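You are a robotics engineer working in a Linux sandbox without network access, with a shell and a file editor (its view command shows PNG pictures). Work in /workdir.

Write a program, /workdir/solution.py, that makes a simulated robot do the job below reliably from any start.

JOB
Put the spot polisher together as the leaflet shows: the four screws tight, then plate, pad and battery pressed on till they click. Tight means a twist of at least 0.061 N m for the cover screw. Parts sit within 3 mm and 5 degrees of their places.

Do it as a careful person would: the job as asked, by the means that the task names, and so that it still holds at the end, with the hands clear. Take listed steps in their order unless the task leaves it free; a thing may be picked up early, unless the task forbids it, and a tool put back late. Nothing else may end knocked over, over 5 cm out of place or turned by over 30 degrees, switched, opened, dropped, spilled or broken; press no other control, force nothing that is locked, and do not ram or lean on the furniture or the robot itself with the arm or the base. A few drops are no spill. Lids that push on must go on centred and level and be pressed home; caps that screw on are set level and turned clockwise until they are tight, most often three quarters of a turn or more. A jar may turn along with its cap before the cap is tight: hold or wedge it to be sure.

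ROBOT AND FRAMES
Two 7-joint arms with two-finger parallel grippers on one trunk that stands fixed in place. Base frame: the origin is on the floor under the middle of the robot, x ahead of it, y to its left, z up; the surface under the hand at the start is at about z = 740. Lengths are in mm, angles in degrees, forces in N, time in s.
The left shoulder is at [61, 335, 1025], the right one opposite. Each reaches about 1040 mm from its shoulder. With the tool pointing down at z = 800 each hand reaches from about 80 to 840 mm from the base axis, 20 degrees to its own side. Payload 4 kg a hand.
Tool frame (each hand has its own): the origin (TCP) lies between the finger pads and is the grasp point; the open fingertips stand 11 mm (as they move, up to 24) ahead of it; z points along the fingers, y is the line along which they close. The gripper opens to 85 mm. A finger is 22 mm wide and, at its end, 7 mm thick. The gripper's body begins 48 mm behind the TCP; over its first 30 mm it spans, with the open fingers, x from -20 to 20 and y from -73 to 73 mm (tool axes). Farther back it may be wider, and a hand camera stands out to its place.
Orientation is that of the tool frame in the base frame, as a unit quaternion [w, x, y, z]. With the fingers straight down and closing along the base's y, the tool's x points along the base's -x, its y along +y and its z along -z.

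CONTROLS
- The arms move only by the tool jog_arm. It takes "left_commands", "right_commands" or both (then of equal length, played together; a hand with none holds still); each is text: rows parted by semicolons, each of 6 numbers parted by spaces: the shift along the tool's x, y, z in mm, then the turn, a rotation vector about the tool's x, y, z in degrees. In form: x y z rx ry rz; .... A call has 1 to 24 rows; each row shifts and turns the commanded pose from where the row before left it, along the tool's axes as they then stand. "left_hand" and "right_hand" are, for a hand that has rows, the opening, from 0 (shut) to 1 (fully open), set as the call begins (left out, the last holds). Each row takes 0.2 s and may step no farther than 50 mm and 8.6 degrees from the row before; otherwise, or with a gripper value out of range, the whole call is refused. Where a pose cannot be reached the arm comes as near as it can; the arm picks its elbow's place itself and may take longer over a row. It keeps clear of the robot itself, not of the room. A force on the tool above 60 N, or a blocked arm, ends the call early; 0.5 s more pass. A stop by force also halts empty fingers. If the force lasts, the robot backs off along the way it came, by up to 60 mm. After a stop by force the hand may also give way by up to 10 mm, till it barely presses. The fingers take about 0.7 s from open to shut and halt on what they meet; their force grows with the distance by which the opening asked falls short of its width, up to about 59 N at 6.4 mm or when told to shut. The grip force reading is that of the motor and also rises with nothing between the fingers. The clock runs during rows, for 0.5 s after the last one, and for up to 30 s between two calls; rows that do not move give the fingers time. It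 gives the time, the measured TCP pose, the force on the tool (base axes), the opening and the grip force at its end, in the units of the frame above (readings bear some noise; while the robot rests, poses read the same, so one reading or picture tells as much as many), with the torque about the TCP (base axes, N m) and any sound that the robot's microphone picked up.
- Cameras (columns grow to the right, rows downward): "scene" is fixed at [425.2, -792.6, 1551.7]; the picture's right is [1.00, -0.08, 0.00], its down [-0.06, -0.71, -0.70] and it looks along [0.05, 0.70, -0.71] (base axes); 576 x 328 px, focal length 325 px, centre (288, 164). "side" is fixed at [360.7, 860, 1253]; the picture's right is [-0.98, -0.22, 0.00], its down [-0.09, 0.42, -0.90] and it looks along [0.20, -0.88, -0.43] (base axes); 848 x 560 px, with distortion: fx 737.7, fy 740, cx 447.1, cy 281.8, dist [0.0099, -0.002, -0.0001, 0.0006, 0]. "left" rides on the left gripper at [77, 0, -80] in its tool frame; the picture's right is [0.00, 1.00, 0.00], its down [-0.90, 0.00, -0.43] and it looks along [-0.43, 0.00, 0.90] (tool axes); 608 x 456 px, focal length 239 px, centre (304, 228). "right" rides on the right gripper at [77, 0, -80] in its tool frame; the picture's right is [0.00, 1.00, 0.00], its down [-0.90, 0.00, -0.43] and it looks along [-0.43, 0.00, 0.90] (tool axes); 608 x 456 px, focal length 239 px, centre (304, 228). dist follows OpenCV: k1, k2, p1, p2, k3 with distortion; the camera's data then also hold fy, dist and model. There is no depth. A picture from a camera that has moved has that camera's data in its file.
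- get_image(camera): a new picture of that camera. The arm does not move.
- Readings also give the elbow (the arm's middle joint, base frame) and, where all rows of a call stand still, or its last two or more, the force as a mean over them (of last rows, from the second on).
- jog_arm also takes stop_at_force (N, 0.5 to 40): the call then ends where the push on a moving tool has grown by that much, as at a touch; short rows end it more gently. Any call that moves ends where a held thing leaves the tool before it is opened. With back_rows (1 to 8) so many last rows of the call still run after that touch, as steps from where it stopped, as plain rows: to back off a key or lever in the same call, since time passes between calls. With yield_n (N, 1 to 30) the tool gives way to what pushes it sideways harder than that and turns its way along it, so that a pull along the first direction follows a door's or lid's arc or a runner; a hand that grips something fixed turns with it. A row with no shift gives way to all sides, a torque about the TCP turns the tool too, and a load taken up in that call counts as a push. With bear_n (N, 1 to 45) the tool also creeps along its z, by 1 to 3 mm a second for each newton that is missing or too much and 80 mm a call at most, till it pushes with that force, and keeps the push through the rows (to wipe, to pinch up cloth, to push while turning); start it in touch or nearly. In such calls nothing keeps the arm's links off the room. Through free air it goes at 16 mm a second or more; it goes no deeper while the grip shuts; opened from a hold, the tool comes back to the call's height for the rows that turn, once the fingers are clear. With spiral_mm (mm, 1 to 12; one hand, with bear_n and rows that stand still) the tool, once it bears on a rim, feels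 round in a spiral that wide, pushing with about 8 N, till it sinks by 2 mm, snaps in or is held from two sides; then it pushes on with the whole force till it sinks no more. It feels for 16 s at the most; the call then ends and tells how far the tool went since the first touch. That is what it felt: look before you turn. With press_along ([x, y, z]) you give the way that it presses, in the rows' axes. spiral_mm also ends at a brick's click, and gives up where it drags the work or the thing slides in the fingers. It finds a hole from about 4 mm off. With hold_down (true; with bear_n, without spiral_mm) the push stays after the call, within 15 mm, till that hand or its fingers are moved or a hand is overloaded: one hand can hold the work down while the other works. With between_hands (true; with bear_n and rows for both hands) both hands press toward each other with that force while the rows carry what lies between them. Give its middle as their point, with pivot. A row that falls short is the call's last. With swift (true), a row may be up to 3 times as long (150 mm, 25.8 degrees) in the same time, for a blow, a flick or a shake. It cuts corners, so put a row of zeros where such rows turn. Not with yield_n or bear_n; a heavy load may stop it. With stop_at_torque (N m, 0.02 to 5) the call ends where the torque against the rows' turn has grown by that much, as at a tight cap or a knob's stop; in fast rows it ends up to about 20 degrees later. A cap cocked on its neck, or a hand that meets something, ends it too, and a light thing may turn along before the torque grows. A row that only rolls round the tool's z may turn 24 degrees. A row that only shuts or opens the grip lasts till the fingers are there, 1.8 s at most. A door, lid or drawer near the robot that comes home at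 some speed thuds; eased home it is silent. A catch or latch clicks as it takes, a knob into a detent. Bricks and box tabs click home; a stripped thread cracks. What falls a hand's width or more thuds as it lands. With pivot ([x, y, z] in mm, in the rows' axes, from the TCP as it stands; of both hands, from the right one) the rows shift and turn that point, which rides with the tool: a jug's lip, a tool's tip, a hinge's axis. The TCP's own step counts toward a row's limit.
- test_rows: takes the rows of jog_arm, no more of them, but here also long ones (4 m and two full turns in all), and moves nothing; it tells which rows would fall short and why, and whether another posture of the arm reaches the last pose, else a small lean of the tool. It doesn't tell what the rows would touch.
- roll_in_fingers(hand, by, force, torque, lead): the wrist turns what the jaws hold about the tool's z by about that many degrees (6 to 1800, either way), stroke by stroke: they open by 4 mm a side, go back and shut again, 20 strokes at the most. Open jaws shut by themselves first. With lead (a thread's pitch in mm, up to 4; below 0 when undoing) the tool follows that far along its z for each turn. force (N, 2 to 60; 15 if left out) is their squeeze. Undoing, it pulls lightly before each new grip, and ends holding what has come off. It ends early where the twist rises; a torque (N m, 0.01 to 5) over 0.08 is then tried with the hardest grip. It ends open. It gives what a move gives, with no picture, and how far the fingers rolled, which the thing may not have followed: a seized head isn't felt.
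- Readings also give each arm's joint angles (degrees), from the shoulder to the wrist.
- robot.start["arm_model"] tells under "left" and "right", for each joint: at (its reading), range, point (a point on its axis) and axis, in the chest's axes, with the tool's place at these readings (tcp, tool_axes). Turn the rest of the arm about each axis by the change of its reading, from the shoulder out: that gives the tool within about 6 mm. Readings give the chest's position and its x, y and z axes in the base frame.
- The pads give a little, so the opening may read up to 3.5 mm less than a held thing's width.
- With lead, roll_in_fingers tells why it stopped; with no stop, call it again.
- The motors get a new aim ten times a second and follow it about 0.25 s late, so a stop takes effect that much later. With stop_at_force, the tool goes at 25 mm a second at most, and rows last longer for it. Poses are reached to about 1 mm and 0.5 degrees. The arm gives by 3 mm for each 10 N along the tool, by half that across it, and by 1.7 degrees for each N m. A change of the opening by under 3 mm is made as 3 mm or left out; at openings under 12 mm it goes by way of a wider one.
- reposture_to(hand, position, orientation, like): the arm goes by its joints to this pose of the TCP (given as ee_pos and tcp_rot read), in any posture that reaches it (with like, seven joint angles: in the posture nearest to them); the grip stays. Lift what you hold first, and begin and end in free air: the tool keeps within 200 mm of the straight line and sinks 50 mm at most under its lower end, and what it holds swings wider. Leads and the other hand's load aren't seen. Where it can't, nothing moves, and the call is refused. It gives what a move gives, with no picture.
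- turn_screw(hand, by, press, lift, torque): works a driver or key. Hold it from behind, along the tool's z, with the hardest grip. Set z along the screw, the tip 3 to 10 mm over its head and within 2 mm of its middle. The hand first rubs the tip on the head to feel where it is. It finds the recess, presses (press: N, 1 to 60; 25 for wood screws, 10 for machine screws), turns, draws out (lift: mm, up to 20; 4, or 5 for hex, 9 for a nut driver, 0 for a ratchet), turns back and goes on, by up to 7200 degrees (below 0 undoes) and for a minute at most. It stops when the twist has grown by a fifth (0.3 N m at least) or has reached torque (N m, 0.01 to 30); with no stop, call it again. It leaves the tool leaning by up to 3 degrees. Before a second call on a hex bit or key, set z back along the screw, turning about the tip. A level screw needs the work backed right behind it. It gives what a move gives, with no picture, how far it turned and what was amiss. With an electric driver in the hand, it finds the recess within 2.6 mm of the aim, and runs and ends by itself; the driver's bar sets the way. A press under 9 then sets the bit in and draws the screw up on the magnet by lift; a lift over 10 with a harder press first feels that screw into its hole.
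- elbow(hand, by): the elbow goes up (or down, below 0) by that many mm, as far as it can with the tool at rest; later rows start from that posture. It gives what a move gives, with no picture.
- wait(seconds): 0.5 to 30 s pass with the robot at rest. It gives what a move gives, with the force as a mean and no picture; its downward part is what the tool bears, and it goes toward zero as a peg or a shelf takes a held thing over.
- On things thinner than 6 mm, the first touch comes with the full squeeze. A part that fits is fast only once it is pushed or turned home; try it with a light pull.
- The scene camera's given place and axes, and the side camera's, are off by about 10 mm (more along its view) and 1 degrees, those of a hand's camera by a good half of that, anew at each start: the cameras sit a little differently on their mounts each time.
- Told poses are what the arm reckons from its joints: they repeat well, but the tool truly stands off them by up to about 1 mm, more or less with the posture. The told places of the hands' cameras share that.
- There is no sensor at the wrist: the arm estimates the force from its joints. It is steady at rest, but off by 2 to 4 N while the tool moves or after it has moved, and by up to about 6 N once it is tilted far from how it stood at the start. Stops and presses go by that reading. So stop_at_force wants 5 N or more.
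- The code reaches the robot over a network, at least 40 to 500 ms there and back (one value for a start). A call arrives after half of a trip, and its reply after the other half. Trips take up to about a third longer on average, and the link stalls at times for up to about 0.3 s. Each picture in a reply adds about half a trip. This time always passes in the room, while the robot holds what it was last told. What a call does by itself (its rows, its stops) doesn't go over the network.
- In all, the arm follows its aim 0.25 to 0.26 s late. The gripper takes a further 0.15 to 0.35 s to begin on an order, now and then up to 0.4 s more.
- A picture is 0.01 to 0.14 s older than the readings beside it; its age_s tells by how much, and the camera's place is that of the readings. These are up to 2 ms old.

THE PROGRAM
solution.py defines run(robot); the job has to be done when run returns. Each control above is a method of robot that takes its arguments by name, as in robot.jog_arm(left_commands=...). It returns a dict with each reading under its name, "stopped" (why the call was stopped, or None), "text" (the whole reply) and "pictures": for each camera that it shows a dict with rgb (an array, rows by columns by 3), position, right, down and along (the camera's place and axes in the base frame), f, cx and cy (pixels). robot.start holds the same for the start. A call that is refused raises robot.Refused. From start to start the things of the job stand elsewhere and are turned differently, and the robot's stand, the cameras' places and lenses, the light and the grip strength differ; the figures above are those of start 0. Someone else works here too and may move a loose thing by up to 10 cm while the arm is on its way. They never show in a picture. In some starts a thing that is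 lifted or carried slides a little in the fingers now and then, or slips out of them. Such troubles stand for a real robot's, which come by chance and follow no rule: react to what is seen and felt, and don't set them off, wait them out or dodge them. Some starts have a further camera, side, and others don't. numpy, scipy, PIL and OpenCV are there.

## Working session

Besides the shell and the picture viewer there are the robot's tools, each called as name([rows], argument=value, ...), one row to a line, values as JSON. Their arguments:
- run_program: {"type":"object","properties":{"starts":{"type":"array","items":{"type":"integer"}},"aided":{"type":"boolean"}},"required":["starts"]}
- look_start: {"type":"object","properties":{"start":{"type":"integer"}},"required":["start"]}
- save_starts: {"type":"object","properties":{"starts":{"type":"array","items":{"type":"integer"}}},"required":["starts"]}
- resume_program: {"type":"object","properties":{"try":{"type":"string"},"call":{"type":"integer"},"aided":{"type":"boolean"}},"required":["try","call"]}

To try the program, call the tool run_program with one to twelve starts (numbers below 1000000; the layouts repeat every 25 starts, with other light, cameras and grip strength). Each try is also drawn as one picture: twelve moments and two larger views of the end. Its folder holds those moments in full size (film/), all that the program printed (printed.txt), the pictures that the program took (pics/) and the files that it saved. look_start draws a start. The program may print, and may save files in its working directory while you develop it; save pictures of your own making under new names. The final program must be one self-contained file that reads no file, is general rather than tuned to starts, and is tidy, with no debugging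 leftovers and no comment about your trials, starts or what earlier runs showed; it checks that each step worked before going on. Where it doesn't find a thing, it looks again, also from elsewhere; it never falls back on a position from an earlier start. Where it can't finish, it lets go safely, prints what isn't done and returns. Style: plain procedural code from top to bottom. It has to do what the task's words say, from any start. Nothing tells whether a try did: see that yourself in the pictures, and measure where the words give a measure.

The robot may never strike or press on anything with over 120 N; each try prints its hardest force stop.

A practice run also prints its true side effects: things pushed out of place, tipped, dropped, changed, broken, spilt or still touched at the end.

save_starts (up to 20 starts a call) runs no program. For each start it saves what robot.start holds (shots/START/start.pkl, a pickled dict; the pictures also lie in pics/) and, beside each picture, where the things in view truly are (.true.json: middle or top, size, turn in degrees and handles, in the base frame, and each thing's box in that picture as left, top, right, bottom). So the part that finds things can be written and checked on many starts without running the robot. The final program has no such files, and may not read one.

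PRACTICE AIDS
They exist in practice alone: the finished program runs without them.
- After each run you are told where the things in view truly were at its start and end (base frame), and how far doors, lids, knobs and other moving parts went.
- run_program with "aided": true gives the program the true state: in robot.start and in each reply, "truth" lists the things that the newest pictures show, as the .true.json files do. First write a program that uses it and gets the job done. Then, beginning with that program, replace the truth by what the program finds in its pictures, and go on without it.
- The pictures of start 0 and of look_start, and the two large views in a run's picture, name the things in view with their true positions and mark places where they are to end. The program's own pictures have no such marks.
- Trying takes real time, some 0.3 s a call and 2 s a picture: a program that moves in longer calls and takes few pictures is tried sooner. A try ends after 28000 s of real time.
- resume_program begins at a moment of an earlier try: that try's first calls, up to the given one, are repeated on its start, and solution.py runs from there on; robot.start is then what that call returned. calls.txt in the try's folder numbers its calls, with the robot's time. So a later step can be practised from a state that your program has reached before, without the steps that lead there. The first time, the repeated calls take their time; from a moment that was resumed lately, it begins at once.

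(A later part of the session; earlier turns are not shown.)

```bash
cd /workdir && cat src/40_survey.py src/45_ways.py
```

```text
# ---------------------------------------------------------------- finding things

TABLE = np.array([660.0, 0.0]), np.array([340.0, 580.0])
FIXTURES = "body", "key stand", "block", "leaflet"
SCREWS = "screw 1", "screw 2", "screw 3", "screw 4"
EASIEST_FIRST = ("pad", "shroud", "battery", "plate", "counterweight", "cover", "blue bearing", "red bearing", "spindle",
                 "spacer", *SCREWS)
GOOD, FAIR, POOR = 0.55, 0.4, 0.2


def shape_of(name):
    return SHAPES["screw" if name in SCREWS else name]


def tilt(thing):
    return angle_between(thing["pose"][:3, 2], UP)


def all_but(*names):
    return [thing for name, thing in S["things"].items() if name not in names]


def about_middle(thing, T):
    """The thing's pose after a turn T, given in base axes, about its middle."""
    return shift(*middle(thing)) @ T @ shift(*-middle(thing)) @ thing["pose"]


def settle(views, thing, others, spread=2.0):
    """Fits a thing finely. One that lies on the table in its usual way is held to that."""
    sights = [(view, thing) for view in views]
    adjust(sights, [(thing, spread * np.array([1, 1, 1, 2, 2, 2]))], others, (3, 2, 2, 1.5))
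    if thing["shape"].get("reversible") and tilt(thing) > 90:
        thing["pose"] = thing["pose"] @ shift(z=thing["shape"]["size"][2]) @ turn(x=180)
    lie, axis = thing["shape"]["lies"][0], thing["pose"][:3, 2]
    flat = about_middle(thing, swing(axis, (turn(z=heading(axis)) @ turn(y=lie))[:3, 2]))
    flat = rest(thing["shape"], flat[None], np.full((500, 700), S["table"]))[0]
    if abs(tilt(thing) - lie) < 4 + lie / 15 and middle(thing)[2] < carry(flat, thing["shape"]["middle"])[2] + 2:
        thing["pose"] = flat
        adjust(sights, [(thing, [1, 1, 0.3, 0, 0, 2])], others, (2, 1.5, 1.5))
    for view in views:
        backdrop(view, others)
    thing["merit"] = merit(views, thing["shape"], thing["pose"])
    return thing


def find(name, views, region, tumbled):
    """The likeliest place of a thing in a region, as far as the views show; None if nothing looks like it."""
    shape, others = shape_of(name), all_but(name)
    found = [settle(views, dict(shape=shape, pose=pose), others) for pose in search(views, shape, others, tumbled, region)]
    found = [thing for thing in found if not any(twin["shape"] is shape and norm(middle(twin) - middle(thing)) < 6 for twin in others)]
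    return max(found, key=lambda thing: thing["merit"], default=None)


def calibrate(views):
    """Finds how the cameras really sit, from the fingers and the polisher's body, and with that the fixed things."""
    pads = []
    for hand in HANDS:
        own = [view for view in views if view["hand"] == hand]
        ideal = fingers(np.eye(4), own[0]["width"])
        still = [dict(view, pose=MOUNT, gripper=ideal, depth=np.full(view["code"].shape, 1e4), fresh=np.ones(view["code"].shape))
                 for view in own]
        best = np.zeros(3)
        for slack in 5, 2.5, 1.2:
            offsets = best + S["rng"].normal(size=(1000, 3)) * slack * (1.3, 1.3, 3)
            poses = np.array([MOUNT @ shift(*-offset) @ inv(MOUNT) @ ideal["pose"] for offset in offsets])
            best = offsets[np.argmax(glance(still, ideal["shape"], poses, slack))]
        S["lens"][hand]["pose"] = shift(*best)
        pads += [(view, ideal) for view in still]
    lenses = [(S["lens"][hand], [4, 4, 4, 1, 1, 1]) for hand in HANDS]
    adjust(pads, [(lens, [3, 3, 3, 0, 0, 1]) for lens, _ in lenses])
    for name in FIXTURES:
        found = [dict(shape=SHAPES[name], pose=pose) for _ in range(2)
                 for pose in search(views, SHAPES[name], all_but(), False, (TABLE[0], TABLE[1] + 150))]
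        for thing in found:
            adjust([(view, thing) for view in views], [(thing, [9, 9, 3, 0.5, 0.5, 3])], all_but(), (9, 6, 4, 3, 2, 2))
            thing["merit"] = glance(views, thing["shape"], thing["pose"][None], 2)[0]
        if not found:
            raise Trouble("the %s is not to be seen" % name)
        S["things"][name] = max(found, key=lambda thing: thing["merit"])
        if name != "leaflet":
            S["things"][name]["pose"] = shift(*S["things"][name]["pose"][:3, 3]) @ turn(z=heading(S["things"][name]["pose"][:3, 0]))
            adjust(pads + [(view, thing) for view in views for thing in all_but()],
                   lenses + [(thing, [5, 5, 5, 0, 0, 3]) for thing in all_but()] + [(view, [0.3] * 3 + [0.03] * 3) for view in views],
                   all_but(), (7, 5, 3, 2, 1.5, 1.5))
            S["table"] = S["things"]["body"]["pose"][2, 3]


def take_stock(views, names):
    """Finds loose parts anywhere on the table: first lying as they mostly do, then in any attitude."""
    for name in names:
        S["things"].pop(name, None)
    for attitudes, enough in ([False], GOOD), ([False, True], FAIR):
        for name in (name for name in names if name not in S["things"]):
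            found = max(filter(None, (find(name, views, TABLE, tumbled) for tumbled in attitudes)), key=lambda t: t["merit"], default=None)
            if found and found["merit"] > enough:
                S["things"][name] = found


# ---------------------------------------------------------------- getting about

def roof(things, margin):
    """The relief of the things, widened on all sides by a margin."""
    size = 2 * int(margin / 2) + 1
    return cv2.dilate(relief(things), cv2.getStructuringElement(cv2.MORPH_ELLIPSE, (size, size)))


def rise_needed(T, points, ceiling):
    points = carry(T, points)
    return max(0.0, (ceiling[cells(points)] + 12 - points[:, 2]).max())


def within_reach(hand, T):
    """The pose, drawn in toward the shoulder if the arm would be overstretched."""
    span = T[:3, 3] - 309.5 * T[:3, 2] - S["shoulder"][hand]
    spare = np.sqrt(729 ** 2 - span[2] ** 2) - norm(span[:2])
    return shift(*unit(span[:2]) * min(spare, 0)) @ T


def travel(hand, target, width=None):
    """Takes the hand, and what it holds, to a pose: straight up, over what lies between, and straight down."""
    other = HANDS[hand == "left"]
    if other in S["busy"] and target is not PARKING[hand]:
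        travel(other, PARKING[other])
        S["busy"].remove(other)
    S["busy"].add(hand)
    held = S["held"] if S["held"] and S["held"]["hand"] == hand else None
    points = [gripper(round(w))["skin"] for w in (opening(hand), width) if w is not None]
    if held:
        points.append(carry(inv(held["hold"]), shape_of(held["name"])["skin"]))
    ceiling, points = roof(all_but(held and held["name"]), 22), np.vstack(points)
    if norm((target - S["aim"][hand])[:2, 3]) > 25:
        ceiling = np.maximum(ceiling, S["table"] + (35 if held else 80))
    poses = [S["aim"][hand], *way(hand, S["aim"][hand], target, 40, hand_roll(hand))]
    own = np.array([T[2, 3] for T in poses])
    needs = np.array([rise_needed(T, points, ceiling) for T in poses])
    heights = np.pad(np.where(needs > 0, own + needs, 0), 1)
    heights = np.maximum(own, np.max([heights[:-2], heights[1:-1], heights[2:]], axis=0))
    heights = np.minimum(np.maximum.accumulate(heights), np.maximum.accumulate(heights[::-1])[::-1])
    stops = [within_reach(hand, shift(z=z - T[2, 3]) @ T) for T, z in zip(poses, heights)] + [target]
    if width is not None and needs[0] > 0:
        arrive(hand, move(hand, stops[:1]))
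    arrive(hand, move(hand, stops, 48, width, rests=2))
    resync(hand, where(hand))


def arrive(hand, reply):
    """Checks that a move ended where it should, and that what the hand held is still there."""
    held = S["held"]
    if held and held["hand"] == hand:
        thing = S["things"][held["name"]]
        thing["pose"] = where(hand) @ inv(held["hold"])
        if opening(hand) < min(0.45 * held["width"], held["width"] - 3) or S["reading"][hand + "_grip_force"] < 2:
            thing["pose"] = rest(thing["shape"], thing["pose"][None], relief(all_but(held["name"])))[0]
            S["held"] = None
            raise Trouble("the %s slipped out" % held["name"])
    if reply["stopped"]:
        raise Trouble("the %s arm was stopped: %s" % (hand, reply["stopped"]))


PARKING = {hand: tool_pose((380, 500 * SIDE[hand], 1000), 20 * SIDE[hand]) for hand in HANDS}
STATIONS = [(480, 400, 0, 0), (690, 400, 0, 22), (720, 200, 0, 25), (680, 10, 0, 25), (500, 30, -50, 0), (470, 200, 0, 0)]


def look(hand):
    view = develop(hand, S["robot"].get_image(camera=hand)["pictures"][hand], opening(hand))
    resync(hand, view["tool"])
    return view


def survey(height, aside=0):
    """Views of the whole table from both hands."""
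    views = []
    for hand in HANDS:
        for x, y, yaw, lean in STATIONS:
            travel(hand, tool_pose((x - aside, SIDE[hand] * (y + aside), height), SIDE[hand] * yaw, lean), 85)
            views.append(look(hand))
    return views


def align(views, extra=()):
    """Shifts a hand's reckoning, and its views, so that they agree with the fixed things that they show."""
    hand, others, fixed = views[0]["hand"], [*all_but(S["held"] and S["held"]["name"]), *extra], FIXTURES[:3]
    trials = [dict(view) for view in views]
    adjust([(view, S["things"][name]) for view in trials for name in fixed], [(view, [1, 1, 0.7, 0, 0, 0]) for view in trials],
           others, (4, 2, 1.5, 1.5))
    change = np.mean([trial["pose"][:3, 3] - view["pose"][:3, 3] for trial, view in zip(trials, views)], axis=0)
    S["offset"][hand] = S["offset"][hand] + change
    S["aim"][hand] = shift(*change) @ S["aim"][hand]
    for view in views:
        view["pose"] = shift(*change) @ view["pose"]
        view["tool"] = view["gripper"]["pose"] = shift(*change) @ view["tool"]


def viewpoint(hand, point, bearing, others, ceiling):
    """A handy pose from which the camera sees the point, from the side that the bearing names if it can."""
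    choices = []
    for slant, distance, yaw, lean in itertools.product((36, 22, 8), (150, 190, 240), range(-120, 121, 30), (0, 15, 30, 45)):
        T = tool_pose((0, 0, 0), yaw, lean)
        eye = point + distance * (turn(z=bearing) @ turn(y=slant))[:3, 2]
        T[:3, 3] = eye - carry(T, MOUNT[:3, 3])
        x, y, z = carry(inv(T @ MOUNT), point)
        if abs(x) < 0.8 * z and -0.6 * z < y < 0.1 * z:
            choices.append((strain(hand, T) + (36 - slant) / 12 + distance / 50 + apart(T, S["aim"][hand])[1] / 60, T, eye))
    for cost, T, eye in sorted(choices, key=lambda choice: choice[0]):
        if np.isfinite(cost) and not rise_needed(T, gripper(85)["skin"], ceiling) and not hidden(point[None], eye, others)[0]:
            return T


def nearer_hand(point):
    if len(S["busy"]) == 1 and norm((point - S["shoulder"][min(S["busy"])])[:2]) < 640:
        return min(S["busy"])
    return HANDS[int(point[1] < 0)]


def look_around(point, but=None, count=3, hand=None):
    """Close views of a point from different sides."""
    hand, views, ceiling = hand or nearer_hand(point), [], roof(all_but(), 22)
    start = heading((S["aim"][hand] @ MOUNT)[:3, 3] - point)
    for k in range(count):
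        T = viewpoint(hand, point, start + 120 * k, all_but(but), ceiling)
        if T is not None:
            travel(hand, T, 85)
            views.append(look(hand))
    if views:
        align(views)
    return views


def recognise(name, views, known):
    """The part as close views show it, near where it was known to be or else farther off; None if it isn't there."""
    for view in views:
        backdrop(view, all_but(name))
    raised = np.array([shift(z=rise) @ known["pose"] for rise in np.arange(0, 26, 1.5)])
    starts = raised[sorted({0, np.argmax(glance(views, known["shape"], raised, 1))})]
    best = max((settle(views, dict(known, pose=pose), all_but(name)) for pose in starts), key=lambda thing: thing["merit"])
    place = middle(known)[:2]
    for reach, tumbled in (15, False), (25, True), (200, False), (200, True):
        if reach < 100 or best["merit"] < GOOD:
            found = find(name, views, (place, np.full(2, reach)), tumbled)
            if found and found["merit"] > best["merit"] + (0.05 if tumbled else 0.01):
                best = found
    return best if best["merit"] > FAIR else None


def nooks():
    """Places beside and within the fixed things that are hard to see from afar."""
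    return [carry(S["things"][name]["pose"], spot) for name, spot in (
        ("block", (0, -35, 24)), ("block", (-60, 20, 5)), ("body", (70, -200, 5)), ("body", (70, -30, 5)), ("body", (0, 0, 130)),
        ("body", (-70, -30, 5)), ("body", (-70, -220, 5)))]


def locate(name):
    """Brings a part's pose up to date from close by. One that isn't where it was is looked for everywhere."""
    hunts = [lambda: survey(950, 0), *(functools.partial(look_around, spot) for spot in nooks()), lambda: survey(920, 50)]
    if name not in S["things"]:
        hunts.insert(0, hunts.pop(1))
    for hunt in *hunts, None:
        for _ in range(3):
            known = S["things"].get(name)
            views = look_around(middle(known) + 3 * UP, name) if known else []
            found = recognise(name, views, known) if views else None
            S["things"].pop(name, None)
            if found:
                S["things"][name] = found
                if norm(middle(found) - middle(known)) < 20:
                    return
        if hunt:
            take_stock(hunt(), [name])
    raise Lost("the %s is nowhere to be seen" % name)
```

```bash
cd /workdir && cat src/50_plan.py
```

```text
# ---------------------------------------------------------------- choosing a grasp

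BACK_OFF = 35.0
STEEPEST = 61.0
SPINS = {spin: turn(z=spin) for spin in range(-360, 360, 15)}


def seats(name):
    """The free places where a part comes to rest on the polisher, before it is pressed home or screwed in."""
    shape = shape_of(name)
    poses = [S["things"]["body"]["pose"] @ shift(*place, shape.get("click", 0)) @ shape["seat"] for place in shape.get("places", [(0, 0)])]
    return [P for P in poses if not any(thing["shape"] is shape and norm((middle(thing) - P[:3, 3])[:2]) < 3 for thing in all_but(name))]


def holds(shape):
    """The ways to hold a shape, apart from the side they come from: each with its tool pose in the shape's frame."""
    if "holds" not in shape:
        shape["holds"] = []
        for line in shape["grips"]:
            width = shape.get("soft", line["width"])
            points, tip = gripper(round(line["width"] + 3))["skin"] + (0, 0, 1), tip_reach(width)
            points = points[points[:, 2] > -60]
            for height, pitch, side, depth in itertools.product(line["heights"], range(-180, 180, 10), (0, -5, 5, -8.5, 8.5),
                                                                (1, 2, 3, 4.5, 6.5, 9, 14)):
                T = shift(0, line["offset"], height) @ DOWN @ turn(y=pitch) @ shift(side, 0, depth - tip)
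                stretch = carry(inv(T), np.linspace(line["low"], line["high"], 60)[:, None] * UP)
                touch = np.mean((np.abs(stretch[:, 0]) < 10.2) & (stretch[:, 2] < tip - 1.2) & (stretch[:, 2] > tip - 36))
                touch *= line["high"] - line["low"]
                if touch > 2.4 and gap(dict(shape=shape, pose=inv(SPINS[line["spins"][0]] @ T)), points, 1).min() > 0.7:
                    lever = norm(carry(inv(T), shape["middle"])[[0, 2]] - (0, tip - 8))
                    cost = 9 / min(touch, 14) + abs(side) / 15 + min(abs(pitch), 90) / 60 + lever / 60 + (line["width"] < 6)
                    shape["holds"].append(dict(pose=T, cost=cost, spins=line["spins"], span=line["width"], width=width))
    return shape["holds"]


def clamps(thing):
    """Rough holds across a thing from any side; they serve only to bring it into the open."""
    skin, found = carry(thing["pose"], thing["shape"]["skin"]), []
    for yaw, lean, side in itertools.product(range(0, 360, 15), (0, 20, 40), (0, -4, 4, -8, 8)):
        T = tool_pose(middle(thing), yaw, lean)
        across = carry(inv(T), skin)[:, 1]
        span = np.ptp(across)
        if span < 74:
            T = T @ shift(side, across.min() + span / 2, 3 + span / 8 - tip_reach(span))
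            T[2, 3] += max(0, S["table"] + 1.2 - carry(T, gripper(round(span))["skin"])[:, 2].min())
            ends = [carry(inv(T), skin[np.abs(across - end) < 0.4].mean(axis=0)) for end in (across.min(), across.max())]
            if all(abs(x) < 10 and z < tip_reach(span) - 0.5 for x, _, z in ends):
                found.append(dict(pose=inv(thing["pose"]) @ T, cost=6 + angle_between(ends[1] - ends[0], np.eye(3)[1]) / 20,
                                  spins=[0], span=span, width=thing["shape"].get("soft", span), rough=True))
    return found


def crowding(poses, width, room):
    """The cost of having the gripper at these poses: it grows near things, and is infinite where they collide."""
    others, ceiling = room
    points = np.vstack([carry(T, gripper(round(width))["skin"]) for T in poses])
    low = points[:, 2].min() - S["table"]
    points, nearest = points[points[:, 2] < ceiling[cells(points)] + 6], 6.0
    for thing in others:
        if len(points) and low > 0.4 and nearest >= 0.6:
            nearest = min(nearest, gap(thing, points, 6).min())
    return np.inf if low <= 0.4 or nearest < 0.6 else 0.3 / min(low, 3) + 1.5 / nearest - 0.35


def retreat(T):
    """The way by which the open hand comes to a grasp and leaves it."""
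    back = T @ shift(z=-BACK_OFF)
    return [T, T @ shift(z=-BACK_OFF / 4), T @ shift(z=-BACK_OFF / 2), back, shift(z=25) @ back, shift(z=60) @ back]


def clearing(T, hold, room, plays):
    """The cost of a grasp at T, coming, lifting and going, and how far to open the fingers for it."""
    widths = [min(85, max(13, hold["span"] + play)) for play in plays]
    if not np.isfinite(crowding([T], widths[-1], room)):
        return np.inf, None
    more, width = min((crowding(retreat(T), w, room) + 4 / (w - hold["span"]), w) for w in widths)
    return more + crowding([shift(z=z) @ T for z in (0, 8, 20, 45)], hold["width"], room), width


def effort(hand, T):
    lean = angle_between(T[:3, 2], -UP)
    if lean > STEEPEST or not np.isfinite(strain(hand, shift(z=50) @ T)):
        return np.inf
    return strain(hand, T) + (lean / 60) ** 2


def seatings(name, grip_pose):
    """The poses in which a part may be let go on the polisher: on its seat, or so little above that it slides there."""
    turns, drops = min(shape_of(name)["turns"], 12), shape_of(name).get("drops", [0])
    if grip_pose[2, 2] > -np.cos(np.radians(STEEPEST)):
        return []
    return [(0.3 * (drop - drops[0]), P @ shift(z=drop) @ SPINS[360 * k // turns])
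            for P in seats(name) for drop in drops for k in range(turns)]


def elbow_room(name, height):
    """For each cell: how far it is from the nearest other thing that reaches above the height."""
    return 2 * cv2.distanceTransform(np.uint8(relief(all_but(name)) < height), cv2.DIST_L2, 5)


def laid(shape, poses, spot):
    """The poses, moved so that the shape rests on the table at the spot."""
    poses[:, :2, 3] = spot - poses[:, :2, :3] @ shape["middle"]
    return rest(shape, poses, np.full((500, 700), S["table"] + 0.5))


def free_spots(name):
    """Clear spots on the table that both hands reach, the roomiest first."""
    clear, found = elbow_room(name, S["table"] + 2), []
    for y in -140, 0, 140:
        spots = np.array(list(itertools.product(range(440, 531, 10), range(y - 60, y + 61, 10))), float)
        found.append(spots[np.argmax(np.minimum(clear[cells(spots)], 100) - 0.1 * norm(spots - (470, y)))])
    found.sort(key=lambda spot: -clear[cells(spot)])
    return found[:1] + [spot for spot in found[1:] if clear[cells(spot)] > shape_of(name)["size"].max() / 2 + 30]


def outlook(name, spot, ends):
    """For each way in which a part's axis may point at the spot: the cost of taking it from there to its seat."""
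    shape = shape_of(name)
    poses = laid(shape, np.array([SPINS[yaw] @ turn(y=shape["lies"][0]) for yaw in range(0, 360, 30)]), spot)
    poses = poses[:12 if shape["lies"][0] else 1]
    return np.resize([min(15, best_grasp(name, spun(shape, P), holds(shape), seatings, (), ends)["cost"]) for P in poses], 12)


def stagings(name, grip_pose, spots):
    """Poses in which a held part may be set down, costed by how ill it then lies for the next grasp."""
    shape, found = shape_of(name), []
    amiss = {lean: abs(angle_between((tool_pose((0, 0, 0), 0, lean) @ inv(grip_pose))[:3, 2], UP) - shape["lies"][0])
             for lean in range(-60, 61, 10)}
    for (spot, costs), lean in itertools.product(spots, sorted(amiss, key=amiss.get)[:4]):
        poses = laid(shape, np.array([tool_pose((0, 0, 0), yaw, lean) @ inv(grip_pose) for yaw in range(0, 360, 30)]), spot)
        found += [(amiss[lean] / 10 + costs[round(heading(P[:3, 2]) / 30) % 12] + norm(P[:2, 2]) + P[0, 2], P) for P in poses]
    return found


def cheapest(hand, hold, grip_pose, choices, room):
    """Of some (cost, pose) choices for leaving a part, the best once reach and room are counted in."""
    best = dict(cost=np.inf)
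    for cost, P in sorted(((cost + effort(hand, P @ grip_pose), P) for cost, P in choices), key=lambda choice: choice[0]):
        if cost + 0.6 < best["cost"]:
            more, width = clearing(P @ grip_pose, hold, room, (12, 6))
            if cost + more < best["cost"]:
                best = dict(cost=cost + more, goal=P, release=width)
    return best


def spun(shape, pose):
    """The pose, with a round shape turned about its own axis so that its x rises as steeply as it can."""
    return pose @ turn(z=heading(pose[2])) if shape["turns"] > 4 and abs(pose[2, 2]) < 0.99 else pose


def best_grasp(name, pose, choices, goals, shunned, ends):
    """The cheapest way to take a part by one of the holds and leave it in one of the poses that goals gives.

    ends keeps what was found out about leaving it."""
    room, picks, best = (all_but(name), roof(all_but(name), 8)), [], dict(cost=np.inf)
    for hold in choices:
        poses = pose @ np.array([SPINS[spin] for spin in hold["spins"]]) @ hold["pose"]
        usable = (poses[:, 2, 2] < -np.cos(np.radians(STEEPEST))) & (np.abs(poses[:, 2, 1]) < 0.66)
        usable &= poses[:, 2, 3] + poses[:, 2, 2] * tip_reach(hold["width"]) - 9.5 * np.abs(poses[:, 2, 0]) > S["table"]
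        picks += [(hold["cost"] + 4 * T[2, 1] ** 2, hold, spin, T) for spin, T, ok in zip(hold["spins"], poses, usable) if ok]
    for first, hold, spin, T in sorted(picks, key=lambda pick: pick[0]):
        cleared, grip_pose = None, SPINS[spin] @ hold["pose"]
        for hand in HANDS if first + 1.2 < best["cost"] else ():
            key = hand, id(hold), spin * (shape_of(name)["turns"] < 5)
            cost = first + effort(hand, T) + sum(2 for h, other in shunned if h == hand and apart(other, T)[1] < 25)
            if cost + 0.5 + ends.get(key, dict(cost=0.7))["cost"] >= best["cost"]:
                continue
            more, width = cleared = cleared or clearing(T, hold, room, (20, 12, 6))
            if key not in ends and cost + more + 0.7 < best["cost"]:
                ends[key] = cheapest(hand, hold, grip_pose, goals(name, grip_pose), room)
            if key in ends and cost + more + ends[key]["cost"] < best["cost"]:
                best = hold | ends[key] | dict(name=name, hand=hand, hold=grip_pose, opening=width, cost=cost + more + ends[key]["cost"])
    return best


def plan(name, shunned):
    """The best way to take a part to its seat, or else to a place where it can be taken better; None if there is none."""
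    thing, ends = S["things"][name], {}
    thing["pose"] = spun(thing["shape"], thing["pose"])
    grasp = dict(best_grasp(name, thing["pose"], holds(thing["shape"]), seatings, shunned, ends), final=True)
    if grasp["cost"] > 10:
        spots = [(spot, outlook(name, spot, ends) + 0.3 * k) for k, spot in enumerate(free_spots(name))]
        staged = best_grasp(name, thing["pose"], holds(thing["shape"]) + clamps(thing), functools.partial(stagings, spots=spots), shunned, {})
        if staged["cost"] - 2 < grasp["cost"]:
            grasp = dict(staged, final=False)
    return grasp if np.isfinite(grasp["cost"]) else None


def plan_shove(name):
    """A hand, and the poses between which its shut fingers push a hemmed-in part toward more room."""
    thing, room, choices = S["things"][name], (all_but(name), roof(all_but(name), 8)), []
    skin = carry(thing["pose"], thing["shape"]["skin"])
    floor = skin[:, 2].min()
    clear = elbow_room(name, floor + 2.5)
    for bearing in range(0, 360, 15):
        step = SPINS[bearing][:3, 0]
        spare = [clear[cells(skin + length * step)].min() for length in (0, 12, 24, 36)]
        for hand, yaw, lean, side in itertools.product(HANDS, range(0, 360, 30), (0, 15, 30), (0, -6, 6)):
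            place = middle(thing) + (((skin - middle(thing)) @ step).min() - 16) * step + side * np.cross(UP, step)
            T = tool_pose((*place[:2], floor + 1.2 + 10 * np.sin(np.radians(lean))), yaw, lean) @ shift(z=-tip_reach(0))
            if min(spare) >= spare[0] - 2:
                cost = effort(hand, T) + effort(hand, shift(*45 * step) @ T) + abs(side) / 6 + step[0] - min(spare[-1], 30) / 4
                choices.append((cost, hand, T, step))
    for cost, hand, T, step in sorted(choices, key=lambda choice: choice[0]):
        poses = [shift(*length * step + rise * UP) @ T for length in (0, 15, 30, 45) for rise in (0, 30)]
        if np.isfinite(cost) and np.isfinite(crowding(poses, 0, room)) and np.isfinite(crowding(poses[:2], 0, ([thing], roof([thing], 8)))):
            return hand, poses[0], poses[-2]
    raise Trouble("there is no way to get at the %s" % name)
```

```bash
cd /workdir && cat src/60_work.py dev/log.py dev/off.py dev/build.py
```

```text
# ---------------------------------------------------------------- taking and placing

TOUCH, HARDEST = 9.0, 52.0
ADVANCE = 0.8 / 3


def withdraw(hand, width=None):
    """Opens the fingers if asked, and backs the hand out along them."""
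    if width is not None:
        S["held"] = None
        stay(hand, width)
    move(hand, [S["aim"][hand] @ shift(z=-BACK_OFF)], 12, rests=2)
    resync(hand, where(hand))


def take(grasp):
    name, hand = grasp["name"], grasp["hand"]
    thing = S["things"][name]
    travel(hand, thing["pose"] @ grasp["hold"] @ shift(z=-BACK_OFF), grasp["opening"])
    view = look(hand)
    align([view])
    adjust([(view, thing)], [(thing, [0.8, 0.8, 0.2, 0.2, 0.2, 1.5])], all_but(name), (3, 2, 1.5))
    backdrop(view, all_but(name))
    if merit([view], thing["shape"], thing["pose"]) < POOR:
        raise Trouble("the %s is no longer where it was" % name)
    T = thing["pose"] @ grasp["hold"]
    move(hand, [T @ shift(z=-20), T], 10, rests=2, stop_at_force=TOUCH)
    short = carry(inv(T), S["aim"][hand][:3, 3])
    if norm(short) > 2:
        withdraw(hand)
        raise Trouble("the fingers met something on their way to the %s" % name)
    stay(hand, thing["shape"].get("soft", 0))
    if not (opening(hand) > 3 if "rough" in grasp else -3.5 < opening(hand) - grasp["width"] < 2):
        withdraw(hand, grasp["opening"])
        raise Trouble("the fingers did not close on the %s as they should" % name)
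    S["held"] = dict(hand=hand, name=name, hold=grasp["hold"] @ shift(short[0], 0, short[2]), width=opening(hand))
    arrive(hand, move(hand, [shift(z=25) @ S["aim"][hand]], 8, rests=1))
    resync(hand, where(hand))


def hover(goal):
    """Brings the held part over its goal, just clear of what is there. Gives the height."""
    hand, name, hold = (S["held"][key] for key in ("hand", "name", "hold"))
    points = np.vstack([gripper(round(opening(hand)))["skin"], carry(inv(hold), shape_of(name)["skin"])])
    rise = max(12.0, rise_needed(goal @ hold, points, roof(all_but(name), 8)) - 3)
    travel(hand, shift(z=rise) @ goal @ hold)
    return rise


def check_hold():
    """Finds from a picture how the hand stands to the polisher, and how the part sits in the fingers."""
    hand, name, hold = (S["held"][key] for key in ("hand", "name", "hold"))
    shape, others, view = shape_of(name), all_but(name), look(hand)
    align([view], [dict(shape=shape, pose=view["tool"] @ inv(hold))])
    if "soft" in shape:
        return
    backdrop(view, others)
    pinch = view["tool"] @ shift(z=tip_reach(opening(hand)) - 5)
    slides = np.array([nudge(step) for step in S["rng"].normal(size=(1500, 6)) * (2.5, 0, 2.5, 0, 7, 0)])
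    slides = pinch @ slides @ inv(pinch) @ view["tool"] @ inv(hold)
    fits = []
    for pose in view["tool"] @ inv(hold), slides[np.argmax(glance([view], shape, slides, 0.7))]:
        thing = dict(shape=shape, pose=pose, grip=pinch)
        adjust([(view, thing)], [(thing, [0.8, 0.3, 0.8, 0.5, 2, 2])], others, (3, 2, 1.5, 1.5))
        fits.append((glance([view], shape, thing["pose"][None], 0.4)[0] - 0.12 * len(fits), thing["pose"]))
    agreement, pose = max(fits, key=lambda fit: fit[0])
    S["held"]["hold"] = inv(pose) @ view["tool"]
    if agreement < POOR:
        raise Trouble("the %s does not sit in the fingers as it should" % name)


def lower(goal, rise, further):
    """Lowers the held part to its goal till it touches. Gives how far above the goal it stays."""
    hand, T = S["held"]["hand"], goal @ S["held"]["hold"]
    move(hand, [shift(z=rise - 5) @ T, shift(z=-further) @ T], 10, rests=2, stop_at_force=TOUCH)
    return where(hand)[2, 3] - T[2, 3]


def insert(grasp):
    """Puts the held part on its seat, feeling for it if it catches."""
    name, hand, goal = grasp["name"], grasp["hand"], grasp["goal"]
    for _ in range(3):
        rise = hover(goal)
        check_hold()
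        T = goal @ S["held"]["hold"]
        if not np.isfinite(strain(hand, T)) or apart(T, goal @ grasp["hold"])[1] > 15:
            break
        high = lower(goal, rise, 0 if "drops" in shape_of(name) else 2)
        if high > 1.3:
            stay(hand, rows=3, bear_n=8, spiral_mm=3, press_along=(-T[2, :3]).tolist())
            high = where(hand)[2, 3] - T[2, 3]
        if high < 1.3:
            S["things"][name]["pose"] = shift(z=seats(name)[0][2, 3] - goal[2, 3]) @ goal
            return
        arrive(hand, move(hand, [shift(z=rise) @ T], 10, rests=2))
        resync(hand, where(hand))
    raise Trouble("the %s does not go onto its seat" % name)


def set_down(goal, width):
    hand, name = S["held"]["hand"], S["held"]["name"]
    lower(goal, hover(goal), 1)
    S["things"][name]["pose"] = goal
    withdraw(hand, width)


def unload():
    """Puts down, at a clear spot, a part that could not be seated."""
    if S["held"]:
        hand, name, hold, width = (S["held"][key] for key in ("hand", "name", "hold", "width"))
        span = max(width, shape_of(name)["grips"][0]["width"] * ("soft" in shape_of(name)))
        choices = stagings(name, hold, [(spot, np.zeros(12)) for spot in free_spots(name)])
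        choices = [(cost + rise, shift(z=rise) @ P) for cost, P in choices for rise in (0, 2, 6)]
        end = cheapest(hand, dict(span=span, width=width), hold, choices, (all_but(name), roof(all_but(name), 8)))
        if not np.isfinite(end["cost"]):
            raise Lost("there is nowhere to put the %s down" % name)
        set_down(end["goal"], end["release"])


def shove(name):
    hand, start, end = plan_shove(name)
    travel(hand, shift(z=25) @ start, 0)
    if not move(hand, [start], 10, stop_at_force=TOUCH)["stopped"]:
        move(hand, [end], 10, stop_at_force=TOUCH)
    move(hand, [shift(z=30) @ S["aim"][hand]], 10, rests=2)
    resync(hand, where(hand))


# ---------------------------------------------------------------- the steps of the job

def seated(name):
    """Whether a part was seen on its seat. If so, its pose is set to that."""
    thing, shape = S["things"][name], shape_of(name)
    for P in seats(name):
        P = min((P @ turn(z=360 * k / shape["turns"]) for k in range(shape["turns"])), key=lambda Q: apart(Q, thing["pose"])[1])
        across = norm((middle(thing) - carry(P, shape["middle"]))[:2])
        above = carry(thing["pose"], shape["skin"])[:, 2].max() - P[2, 3] - shape["size"][2]
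        sinks = shape.get("click", 0) + shape.get("thread", 0)
        if across < 2.2 and -2 - sinks < above < 1.8 and tilt(thing) < 6 and (shape["turns"] > 1 or apart(P, thing["pose"])[1] < 3.5):
            thing["pose"] = P
            return True
    return False


def mount(name, shunned):
    """Looks at a part and, unless it is seated, does the next thing that brings it there."""
    locate(name)
    if seated(name):
        return True
    grasp = plan(name, shunned)
    if not grasp:
        shove(name)
        return False
    shunned.append((grasp["hand"], S["things"][name]["pose"] @ grasp["hold"]))
    S["clicked"] = False
    take(grasp)
    if grasp["final"]:
        insert(grasp)
        withdraw(grasp["hand"], grasp["release"])
    else:
        shunned.clear()
        set_down(grasp["goal"], grasp["release"])
    return False


def twirl(name, strokes):
    """Turns a screw clockwise by its head, a third of a turn at a stroke, till the fingers slide on it."""
    place = S["things"][name]["pose"][:3, 3].copy()
    place[2] = S["things"]["cover"]["pose"][2, 3] + 6.7 + tip_reach(8)
    inward, arcs = heading(S["things"]["body"]["pose"][:3, 3] - place), []
    for hand, (facing, side) in itertools.product(HANDS, ((0, -6), (180, 6))):
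        arc = [tool_pose(place, inward + facing + angle) @ shift(x=side) for angle in range(60, -61, -20)]
        arcs.append((max(strain(hand, T) for T in arc) - 0.3 * (hand in S["busy"]), hand, arc))
    _, hand, arc = min(arcs, key=lambda choice: choice[0])
    travel(hand, shift(z=25) @ arc[3], 14)
    align([look(hand)])
    reply = move(hand, [shift(z=15) @ arc[3], arc[3]], 10, stop_at_force=TOUCH)
    if reply["stopped"] and where(hand)[2, 3] > place[2] + 1.5:
        withdraw(hand)
        raise Trouble("the fingers met something on their way to %s" % name)
    jog(hand, arc[2::-1], swift=True)
    for _ in range(strokes):
        jog(hand, [S["aim"][hand], *arc[1:]], 0, swift=True)
        gripped = opening(hand) > 6
        if jog(hand, [S["aim"][hand], *arc[-2::-1]], 13, swift=True)["stopped"] or not gripped:
            withdraw(hand, 13)
            raise Trouble("the fingers lost the head of %s" % name)
        if apart(where(hand), S["aim"][hand])[0] > 1.2:
            resync(hand, where(hand))
            move(hand, arc[:1])
    withdraw(hand)


def thread_left(name):
    """How far a screw's head still stands above the cover."""
    thing, others = S["things"][name], all_but(name)
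    views = look_around(carry(thing["pose"], (0, 0, 23)), name)
    for view in views:
        backdrop(view, others)
    home = thing["pose"].copy()
    home[2, 3] = S["things"]["body"]["pose"][2, 3] + thing["shape"]["seat"][2, 3] - thing["shape"]["thread"]
    poses = np.array([shift(z=rise) @ home for rise in np.arange(-0.5, 8, 0.5)])
    thing["pose"] = poses[np.argmax(glance(views, thing["shape"], poses, 0.5))]
    adjust([(view, thing) for view in views], [(thing, [0.3, 0.3, 1, 0, 0, 0])], others, (2, 1.5, 1.5))
    return thing["pose"][2, 3] - home[2, 3]


def tighten(name, heights):
    """Runs a screw down. It is tight once it was seen at the cover and the fingers have slid on it since."""
    heights.append(thread_left(name) if heights else shape_of(name)["thread"])
    twirl(name, round(max(heights[-1], 0) / ADVANCE) + (1 if heights[-1] > 1 else 5))
    return heights[-1] <= 1


def press(name, shunned):
    """Presses a seated part down with the fingertips, harder and harder, till it clicks."""
    if S["clicked"]:
        return mount(name, shunned) and S["clicked"]
    if shunned and not mount(name, shunned):
        return False
    thing = S["things"][name]
    width, top = thing["shape"]["press"]
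    place = carry(thing["pose"], (0, 0, top + tip_reach(width)))
    hand, T = min(((hand, tool_pose(place, yaw)) for hand in HANDS for yaw in range(-90, 91, 30)), key=lambda choice: strain(*choice))
    travel(hand, shift(z=20) @ T, width)
    align([look(hand)])
    zero = np.array(move(hand, [shift(z=4) @ T], rests=3)[hand + "_mean force"])
    trail = [S["aim"][hand], shift(z=-2) @ T]
    while not S["clicked"] and len(trail) < 30:
        reply = jog(hand, trail[-1:] * 3)
        force, astray = np.array(reply[hand + "_mean force"]) - zero, (inv(shift(*place)) @ where(hand))[:3, 3]
        if reply["stopped"] or force[2] > HARDEST:
            break
        trail.append(shift(*0.12 * force[:2] - 0.6 * astray[:2], -3 if force[2] < HARDEST - 10 else -1.5) @ trail[-1])
    move(hand, [*trail[-2::-2], shift(z=25) @ T], rests=2)
    resync(hand, where(hand))
    shunned.append((hand, T))
    return False


def persist(step, name, tries):
    """Repeats a step till it has checked out."""
    notes = []
    for _ in range(tries):
        try:
            unload()
            if step(name, notes):
                return
        except Trouble as trouble:
            print("%s; trying again" % trouble)
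    raise Lost("the work on the %s does not check out" % name)


def look_over(_, views):
    views += survey(950 - 3 * len(views) % 40, 5 * len(views) % 50)
    S["things"].clear()
    calibrate(S["first views"] + views)
    take_stock(S["first views"] + views, EASIEST_FIRST)
    return True


def begin(robot):
    S.clear()
    S.update(robot=robot, reading=dict(robot.start), things={}, table=740.0, rng=np.random.default_rng(0), clicked=False, held=None,
             busy=set(HANDS), offset={hand: np.zeros(3) for hand in HANDS}, lens={hand: dict(pose=np.eye(4)) for hand in HANDS},
             shoulder={hand: np.array([61.0, 335.0 * SIDE[hand], 1025.0]) for hand in HANDS})
    pictures = robot.start["pictures"]
    S["aim"] = {hand: where(hand) for hand in HANDS}
    S["bias"] = {hand: (told_pose(pictures[hand]) @ inv(MOUNT) - where(hand))[:3, 3] for hand in HANDS}
    S["first views"] = [develop(hand, pictures[hand], opening(hand)) for hand in HANDS]


def finish():
    """Leaves nothing in the fingers and both hands clear of the work."""
    for _ in range(3):
        try:
            unload()
            for hand in HANDS:
                travel(hand, PARKING[hand], 85)
            return
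        except (Trouble, Lost) as trouble:
            print(trouble)


STEPS = [(look_over, "table", 3), *((mount, name, 14) for name in ("red bearing", "spindle", "cover", *SCREWS)),
         *((tighten, name, 6) for name in SCREWS),
         *((mount, name, 14) for name in ("blue bearing", "spacer", "counterweight", "shroud")),
         *((step, name, tries) for name in ("plate", "pad", "battery") for step, tries in ((mount, 14), (press, 8)))]


def run(robot):
    begin(robot)
    for number, step in enumerate(STEPS):
        try:
            persist(*step)
        except Lost as reason:
            print("Stopped: %s. Not done: %s." % (reason, ", ".join("%s %s" % (s.__name__, name) for s, name, _ in STEPS[number:])))
            break
    else:
        print("The spot polisher is assembled.")
    finish()


# ================================================================ development logging
import pickle, os, time, traceback
np.set_printoptions(precision=1, suppress=True, linewidth=200)
D = dict(n=0, clock=0, truth=[], t0=time.time(), views=[], last={})
TRUE = {'red bearing': 'small red bearing', 'spindle': 'spindle gear', 'cover': 'gear cover', 'blue bearing': 'large blue bearing', 'spacer': 'spindle spacer',
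        'counterweight': 'brass counterweight', 'shroud': 'head shroud', 'plate': 'backing plate', 'pad': 'spot pad', 'battery': 'slim battery pack'}
def log(*a): print('%4d %4.0f %4.0f' % (D['n'], D['clock'], time.time() - D['t0']), *a, file=open('log.txt', 'a'))
class Proxy:
    def __init__(self, robot): self.robot, self.start, self.Refused = robot, robot.start, robot.Refused
    def __getattr__(self, name):
        def f(**args):
            r = getattr(self.robot, name)(**args); D['n'] += 1; D['clock'] = r.get('clock', D['clock']); D['last'] = r
            if r.get('truth') is not None and name == 'get_image': D['truth'] = r['truth']
            if r.get('heard'): log('      heard', r['heard'])
            if r.get('stopped') and 'stop_at_force' not in args: log('      STOP', r['stopped'][:150])
            if 'out of reach' in r['text']: log('      REACH', r['text'][:200])
            if 'spiral_mm' in args: log('      spiral:', [l for l in r['text'].split('\n') if not l.startswith(('left', 'right', 'chest', 'clock', 'truth'))][:3])
            return r
        return f
def box_middle(thing):
    p = carry(thing['pose'], thing['shape']['skin']); return (p.min(0) + p.max(0)) / 2
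def versus(name, thing):
    c = box_middle(thing); T = [t for t in D['truth'] if t['name'] == TRUE.get(name, 'cover screw')]
    s = '%s tilt %.1f hd %.0f yaw %.1f' % (c, tilt(thing), heading(thing['pose'][:3, 2]), heading(thing['pose'][:3, 0]))
    if T:
        t = min(T, key=lambda t: norm(np.array(t['centre']) - c)); s += ' | err %s true tilt %s yaw %s' % (c - t['centre'], t['tilt'], t['yaw'])
    return s
def after(fn):
    def deco(hook):
        old = globals()[fn]
        def new(*a, **k):
            t = time.time(); r = old(*a, **k); D['dt'] = time.time() - t; hook(r, *a, **k); return r
        new.__name__ = fn; globals()[fn] = new
        for i, s in enumerate(STEPS):
            if s[0] is old: STEPS[i] = (new, *s[1:])
    return deco
def state():
    return dict({k: S[k] for k in ('table', 'clicked', 'held', 'busy', 'offset', 'lens', 'aim', 'bias', 'reading')},
                things={k: t['pose'] for k, t in S['things'].items()}, call=D['n'])
@after('look')
def _(v, hand): pickle.dump(dict(state(), hand=hand, width=v['width'], pose=v['pose'], tool=v['tool'], f=v['f'], centre=v['centre'], truth=D['truth']), open('v%04d.pkl' % D['n'], 'wb'))
@after('take_stock')
def _(r, views, names):
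    log('stock', 'table %.1f' % S['table'], 'H', S['things']['body']['pose'][:3, 3], 'missing', [n for n in names if n not in S['things']],
        ' '.join('%.2f' % S['things'][n]['merit'] for n in names if n in S['things']), '%.0fs' % D['dt'])
@after('recognise')
def _(r, name, views, known): log('  seen', name, '%d views' % len(views), r and 'merit %.2f %s' % (r['merit'], versus(name, r)), '%.0fs' % D['dt'])
@after('seated')
def _(r, name): r and log('  SEATED', name)
@after('plan')
def _(p, name, shunned):
    if not p: return log('  no plan')
    x = S['things'][name]; G = p['hold']; c = carry(inv(G), [0, 0, 20.5] if name in SCREWS else x['shape']['middle'])
    log('  plan %s%s w%.0f pitch%.0f lean%.0f x%.1f d%.1f o%.0f/%.0f c%.1f' % (p['hand'], '' if p['final'] else ' CLAMP' if 'rough' in p else ' STAGE', p['width'], np.degrees(np.arctan2(G[2, 0], -G[2, 2])),
        angle_between((x['pose'] @ G)[:3, 2], -UP), c[0], tip_reach(p['width']) - c[2], p['opening'], p['release'], p['cost']), p['goal'][:3, 3], '%.0fs' % D['dt'])
@after('merit')
def _(r, *a): D['merit'] = r
@after('glance')
def _(r, *a): D['glance'] = D.get('glance', [])[-1:] + [r.max() if len(r) else 0]
@after('take')
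def _(r, g): log('  took merit %.2f' % D['merit'], 'w', opening(g['hand']), 'g', S['reading'][g['hand'] + '_grip_force'], 'short', (inv(g['hold']) @ S['held']['hold'])[:3, 3], 'offset', S['offset'][g['hand']])
_check_hold = check_hold
def check_hold():
    old = S['held']['hold']
    try: _check_hold()
    finally:
        h = S['held']; d = inv(h['hold']) @ old; x = dict(shape=shape_of(h['name']), pose=S['aim'][h['hand']] @ inv(h['hold'])); m = carry(inv(old), x['shape']['middle'])
        log('  hold', np.round(D['glance'], 2).tolist(), 'slid', carry(d, m) - m, rotvec(d), 'w', opening(h['hand']), 'g', S['reading'][h['hand'] + '_grip_force'], 'offset', S['offset'][h['hand']], versus(h['name'], x))
@after('lower')
def _(r, goal, rise, further):
    h = S['held']['hand']; log('  lower from %.0f high %.1f' % (rise, r), (where(h) - goal @ S['held']['hold'])[:2, 3], 'F', D['last'][h + '_force'], (D['last']['stopped'] or '')[:50])
@after('thread_left')
def _(r, name): log('  thread left %.2f' % r, versus(name, S['things'][name]))
@after('twirl')
def _(r, name, n): log('  twirled', n)
@after('jog')
def _(r, hand, poses, *a, **k):
    if any(f.name == 'press' for f in traceback.extract_stack()[-4:-2]):
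        log('    press aim', S['aim'][hand][:3, 3], 'at', where(hand)[:3, 3], 'F', r.get(hand + '_mean force'))
def print(*a, **k):
    import builtins
    if 'file' not in k: log('!!', *a)
    builtins.print(*a, **k)
_persist = persist
def persist(step, name, tries):
    log('==', step.__name__, name); pickle.dump(dict(state(), left=len(STEPS) - [s[:2] for s in STEPS].index((step, name))), open('s%04d.pkl' % D['n'], 'wb'))
    _persist(step, name, tries)
_run, _begin = run, begin
def begin(robot):
    if not RESUME: return _begin(robot)
    d = pickle.load(open('/workdir/runs/' + RESUME, 'rb'))
    S.update(d, robot=robot, rng=np.random.default_rng(0), shoulder={h: np.array([61.0, 335.0 * SIDE[h], 1025.0]) for h in HANDS},
             things={k: dict(shape=shape_of(k), pose=p) for k, p in d['things'].items()})
    D['n'] = d['call']; del STEPS[:-d['left']]
    if UNTIL: del STEPS[[s[1] for s in STEPS].index(UNTIL):]
def run(robot):
    if UNTIL and not RESUME: del STEPS[[s[1] for s in STEPS].index(UNTIL):]
    try: _run(Proxy(robot))
    except Exception: log(traceback.format_exc()); raise
import sys,glob,pickle,time,os
sys.path.insert(0,'/workdir/dev')
from PIL import Image, ImageDraw
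for _p in sorted(glob.glob('/workdir/src/*.py')): exec(compile(open(_p).read(),_p,'exec'))
from an import montage
np.set_printoptions(precision=2,suppress=True,linewidth=170)
NAMES={'small red bearing':'red bearing','spindle gear':'spindle','gear cover':'cover','cover screw':'screw','large blue bearing':'blue bearing','spindle spacer':'spacer','brass counterweight':'counterweight','head shroud':'shroud','backing plate':'plate','spot pad':'pad','slim battery pack':'battery'}
def reset():
    S.clear(); M=shift(77,0,-80); M[:3,:3]=np.array([[0,1,0],[-0.9026,0,-0.4305],[-0.4305,0,0.9026]]).T
    S.update(offset={h:np.zeros(3) for h in HANDS},clicked=False,bias={h:np.zeros(3) for h in HANDS},lens={h:dict(pose=np.eye(4)) for h in HANDS},things={},table=740.,rng=np.random.default_rng(0),shoulder={h:np.array([61,335.*SIDE[h],1025]) for h in HANDS})
def mk(o):
    p=dict(o['pic'])
    if p['rgb'].ndim<3: p['rgb']=cv2.imdecode(p['rgb'],1)
    v=develop(o['hand'],p,o['width']); v['rgb']=p['rgb']; v['truth']=o.get('truth'); v['read']=o['tool']; return v
def lviews(run,name):
    O=pickle.load(open(f'/workdir/runs/{run}/{name}.pkl','rb'))
    if name=='survey':
        for o in O[:2]: S['bias'][o['hand']]=(told_pose(o['pic'])@inv(MOUNT))[:3,3]-o['tool'][:3,3]
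    return [mk(o) for o in O]
def truth(start):
    out={}
    for f in glob.glob(f'/workdir/shots/{start%25}/pics/*.true.json'):
        import json
        j=json.load(open(f))
        for t in (j if isinstance(j,list) else j.get('things',j)): out[(t['name'],tuple(t['centre']))]=t
    return list(out.values())
def overlay(v,things,s=3,crop=None,pad=10,others=(),size=450):
    U=[project(v,carry(t['pose'],seen_edges(v,t,[o for o in others if o is not t])[:,:3])) for t in things]
    u=np.vstack(U)
    if len(u)==0: return Image.new('RGB',(10,10))
    if crop is None: lo=np.floor(u.min(0)-pad).astype(int);hi=np.ceil(u.max(0)+pad).astype(int)
    else: lo,hi=np.array(crop[:2]),np.array(crop[2:])
    s=min(s,size/max(hi-lo))
    im=Image.fromarray(v['rgb']).crop((*lo,*hi));im=im.resize((int(im.width*s),int(im.height*s)),Image.BICUBIC);d=ImageDraw.Draw(im)
    for a,b in (u-lo+.5)*s: d.point((a,b),fill=(255,0,0)); d.point((a+1,b),fill=(0,255,0)); d.point((a,b+1),fill=(0,255,255))
    return im

RUNS=['008_start%d'%k for k in (0,1,4,5,6,7,9,14,17,18,20,22)]
def truths(V):
    out={}
    for v in V:
        for t in v['truth'] or []: out[(t['name'],)+tuple(np.round(np.array(t['centre'])/ (1 if t['name']=='cover screw' else 1e4)))]=t
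    return list(out.values())
def true_fixture(T):
    H=np.array([t['centre'] for t in T if t['name']=='tee hex key'][0])+[-25,435,0]; H[2]=740
    return {k:dict(shape=SHAPES[k],pose=shift(*H+d)) for k,d in (('body',[0,0,0]),('key stand',[0,-390,0]),('block',[130,-350,0]))}
def mid(t): return carry(t['pose'],t['shape']['middle'])
def tilt(t): return angle_between(t['pose'][:3,2],UP)
def restore(run):
    reset(); V=lviews(run,'survey'); d=pickle.load(open(f'/workdir/tmp/{run}.pkl','rb'))
    for h in HANDS: S['lens'][h]['pose']=d['lens'][h]
    for v,p in zip(V,d['views']): v['pose']=p
    S['table']=d['table']; S['things']={k:dict(shape=shape_of(k),pose=p) for k,p in d['things'].items()}
    return V
def best_views(V,x,n=2):
    sc=[len(seen_edges(v,x,[t for t in S['things'].values() if t is not x]))/norm(camera(v)[:3,3]-mid(x))**2 for v in V]
    return [V[i] for i in np.argsort(sc)[::-1][:n]]
def load(run,n,state=True):
    d=pickle.load(open(f'/workdir/runs/{run}/v{n:04d}.pkl','rb'))
    if state:
        reset(); S.update({k:d[k] for k in ('table','held','offset','lens','aim','bias','reading','busy')}); S['things']={k:dict(shape=shape_of(k),pose=p) for k,p in d['things'].items()}
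    fs=sorted((f for f in glob.glob(f'/workdir/runs/{run}/pics/*.png') if '/000_' not in f),key=lambda f:int(os.path.basename(f).split('_')[0]))
    f=fs[len(fs)-len(numbers(run))+numbers(run).index(n)]; assert d['hand'] in f[-10:]
    rgb=np.array(Image.open(f).convert('RGB')); P=d['pose']
    v=develop(d['hand'],dict(rgb=rgb,position=P[:3,3],right=P[:3,0],down=P[:3,1],along=P[:3,2],f=d['f'],cx=d['centre'][0]+.5,cy=d['centre'][1]+.5),d['width'])
    v['pose']=P; v['tool']=v['gripper']['pose']=d['tool']; v['rgb']=rgb; v['truth']=d['truth']; v['n']=n; v['held']=d['held']; v['things']=d['things']
    return v
def numbers(run): return sorted(int(f[-8:-4]) for f in glob.glob(f'/workdir/runs/{run}/v[0-9]*.pkl'))
def before(run,n,k=3):
    N=[m for m in numbers(run) if m<=n][-k:]; return [load(run,m) for m in N]
def sheet(ims,cols,path='/workdir/tmp/a.png'):
    w=max(i.width for i in ims)+4; h=max(i.height for i in ims)+4; M=Image.new('RGB',(w*cols,h*((len(ims)+cols-1)//cols)))
    for k,i in enumerate(ims): M.paste(i,(k%cols*w,k//cols*h))
    M.save(path)
def crop(v,point,r=60,s=3,things=(),others=()):
    u=np.round(project(v,np.array(point,float))).astype(int); im=Image.fromarray(v['rgb']).crop((u[0]-r,u[1]-r,u[0]+r,u[1]+r)).resize((int(2*r*s),)*2,Image.BICUBIC); d=ImageDraw.Draw(im)
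    for t in things:
        for a,b in (project(v,carry(t['pose'],seen_edges(v,t,[o for o in others if o is not t])[:,:3]))-u+r+.5)*s: d.point((a,b),fill=(255,0,0)); d.point((a+1,b),fill=(255,0,0))
    return im
PICOFF=2
# usage: build.py [final] | [resume=RUN/sNNNN.pkl] [until=NAME] [extra dev files]
import sys,glob
a=dict(x.split('=') for x in sys.argv[1:] if '=' in x)
parts=sorted(glob.glob('/workdir/src/*.py'))+([] if 'final' in sys.argv else ['/workdir/dev/log.py'])+['/workdir/'+x for x in sys.argv[1:] if x.endswith('.py')]
s=''.join(open(p).read() for p in parts)
if 'final' not in sys.argv: s+='\nRESUME,UNTIL=%r,%r\n'%(a.get('resume'),a.get('until'))
compile(s,'solution.py','exec'); open('/workdir/solution.py','w').write(s)
```

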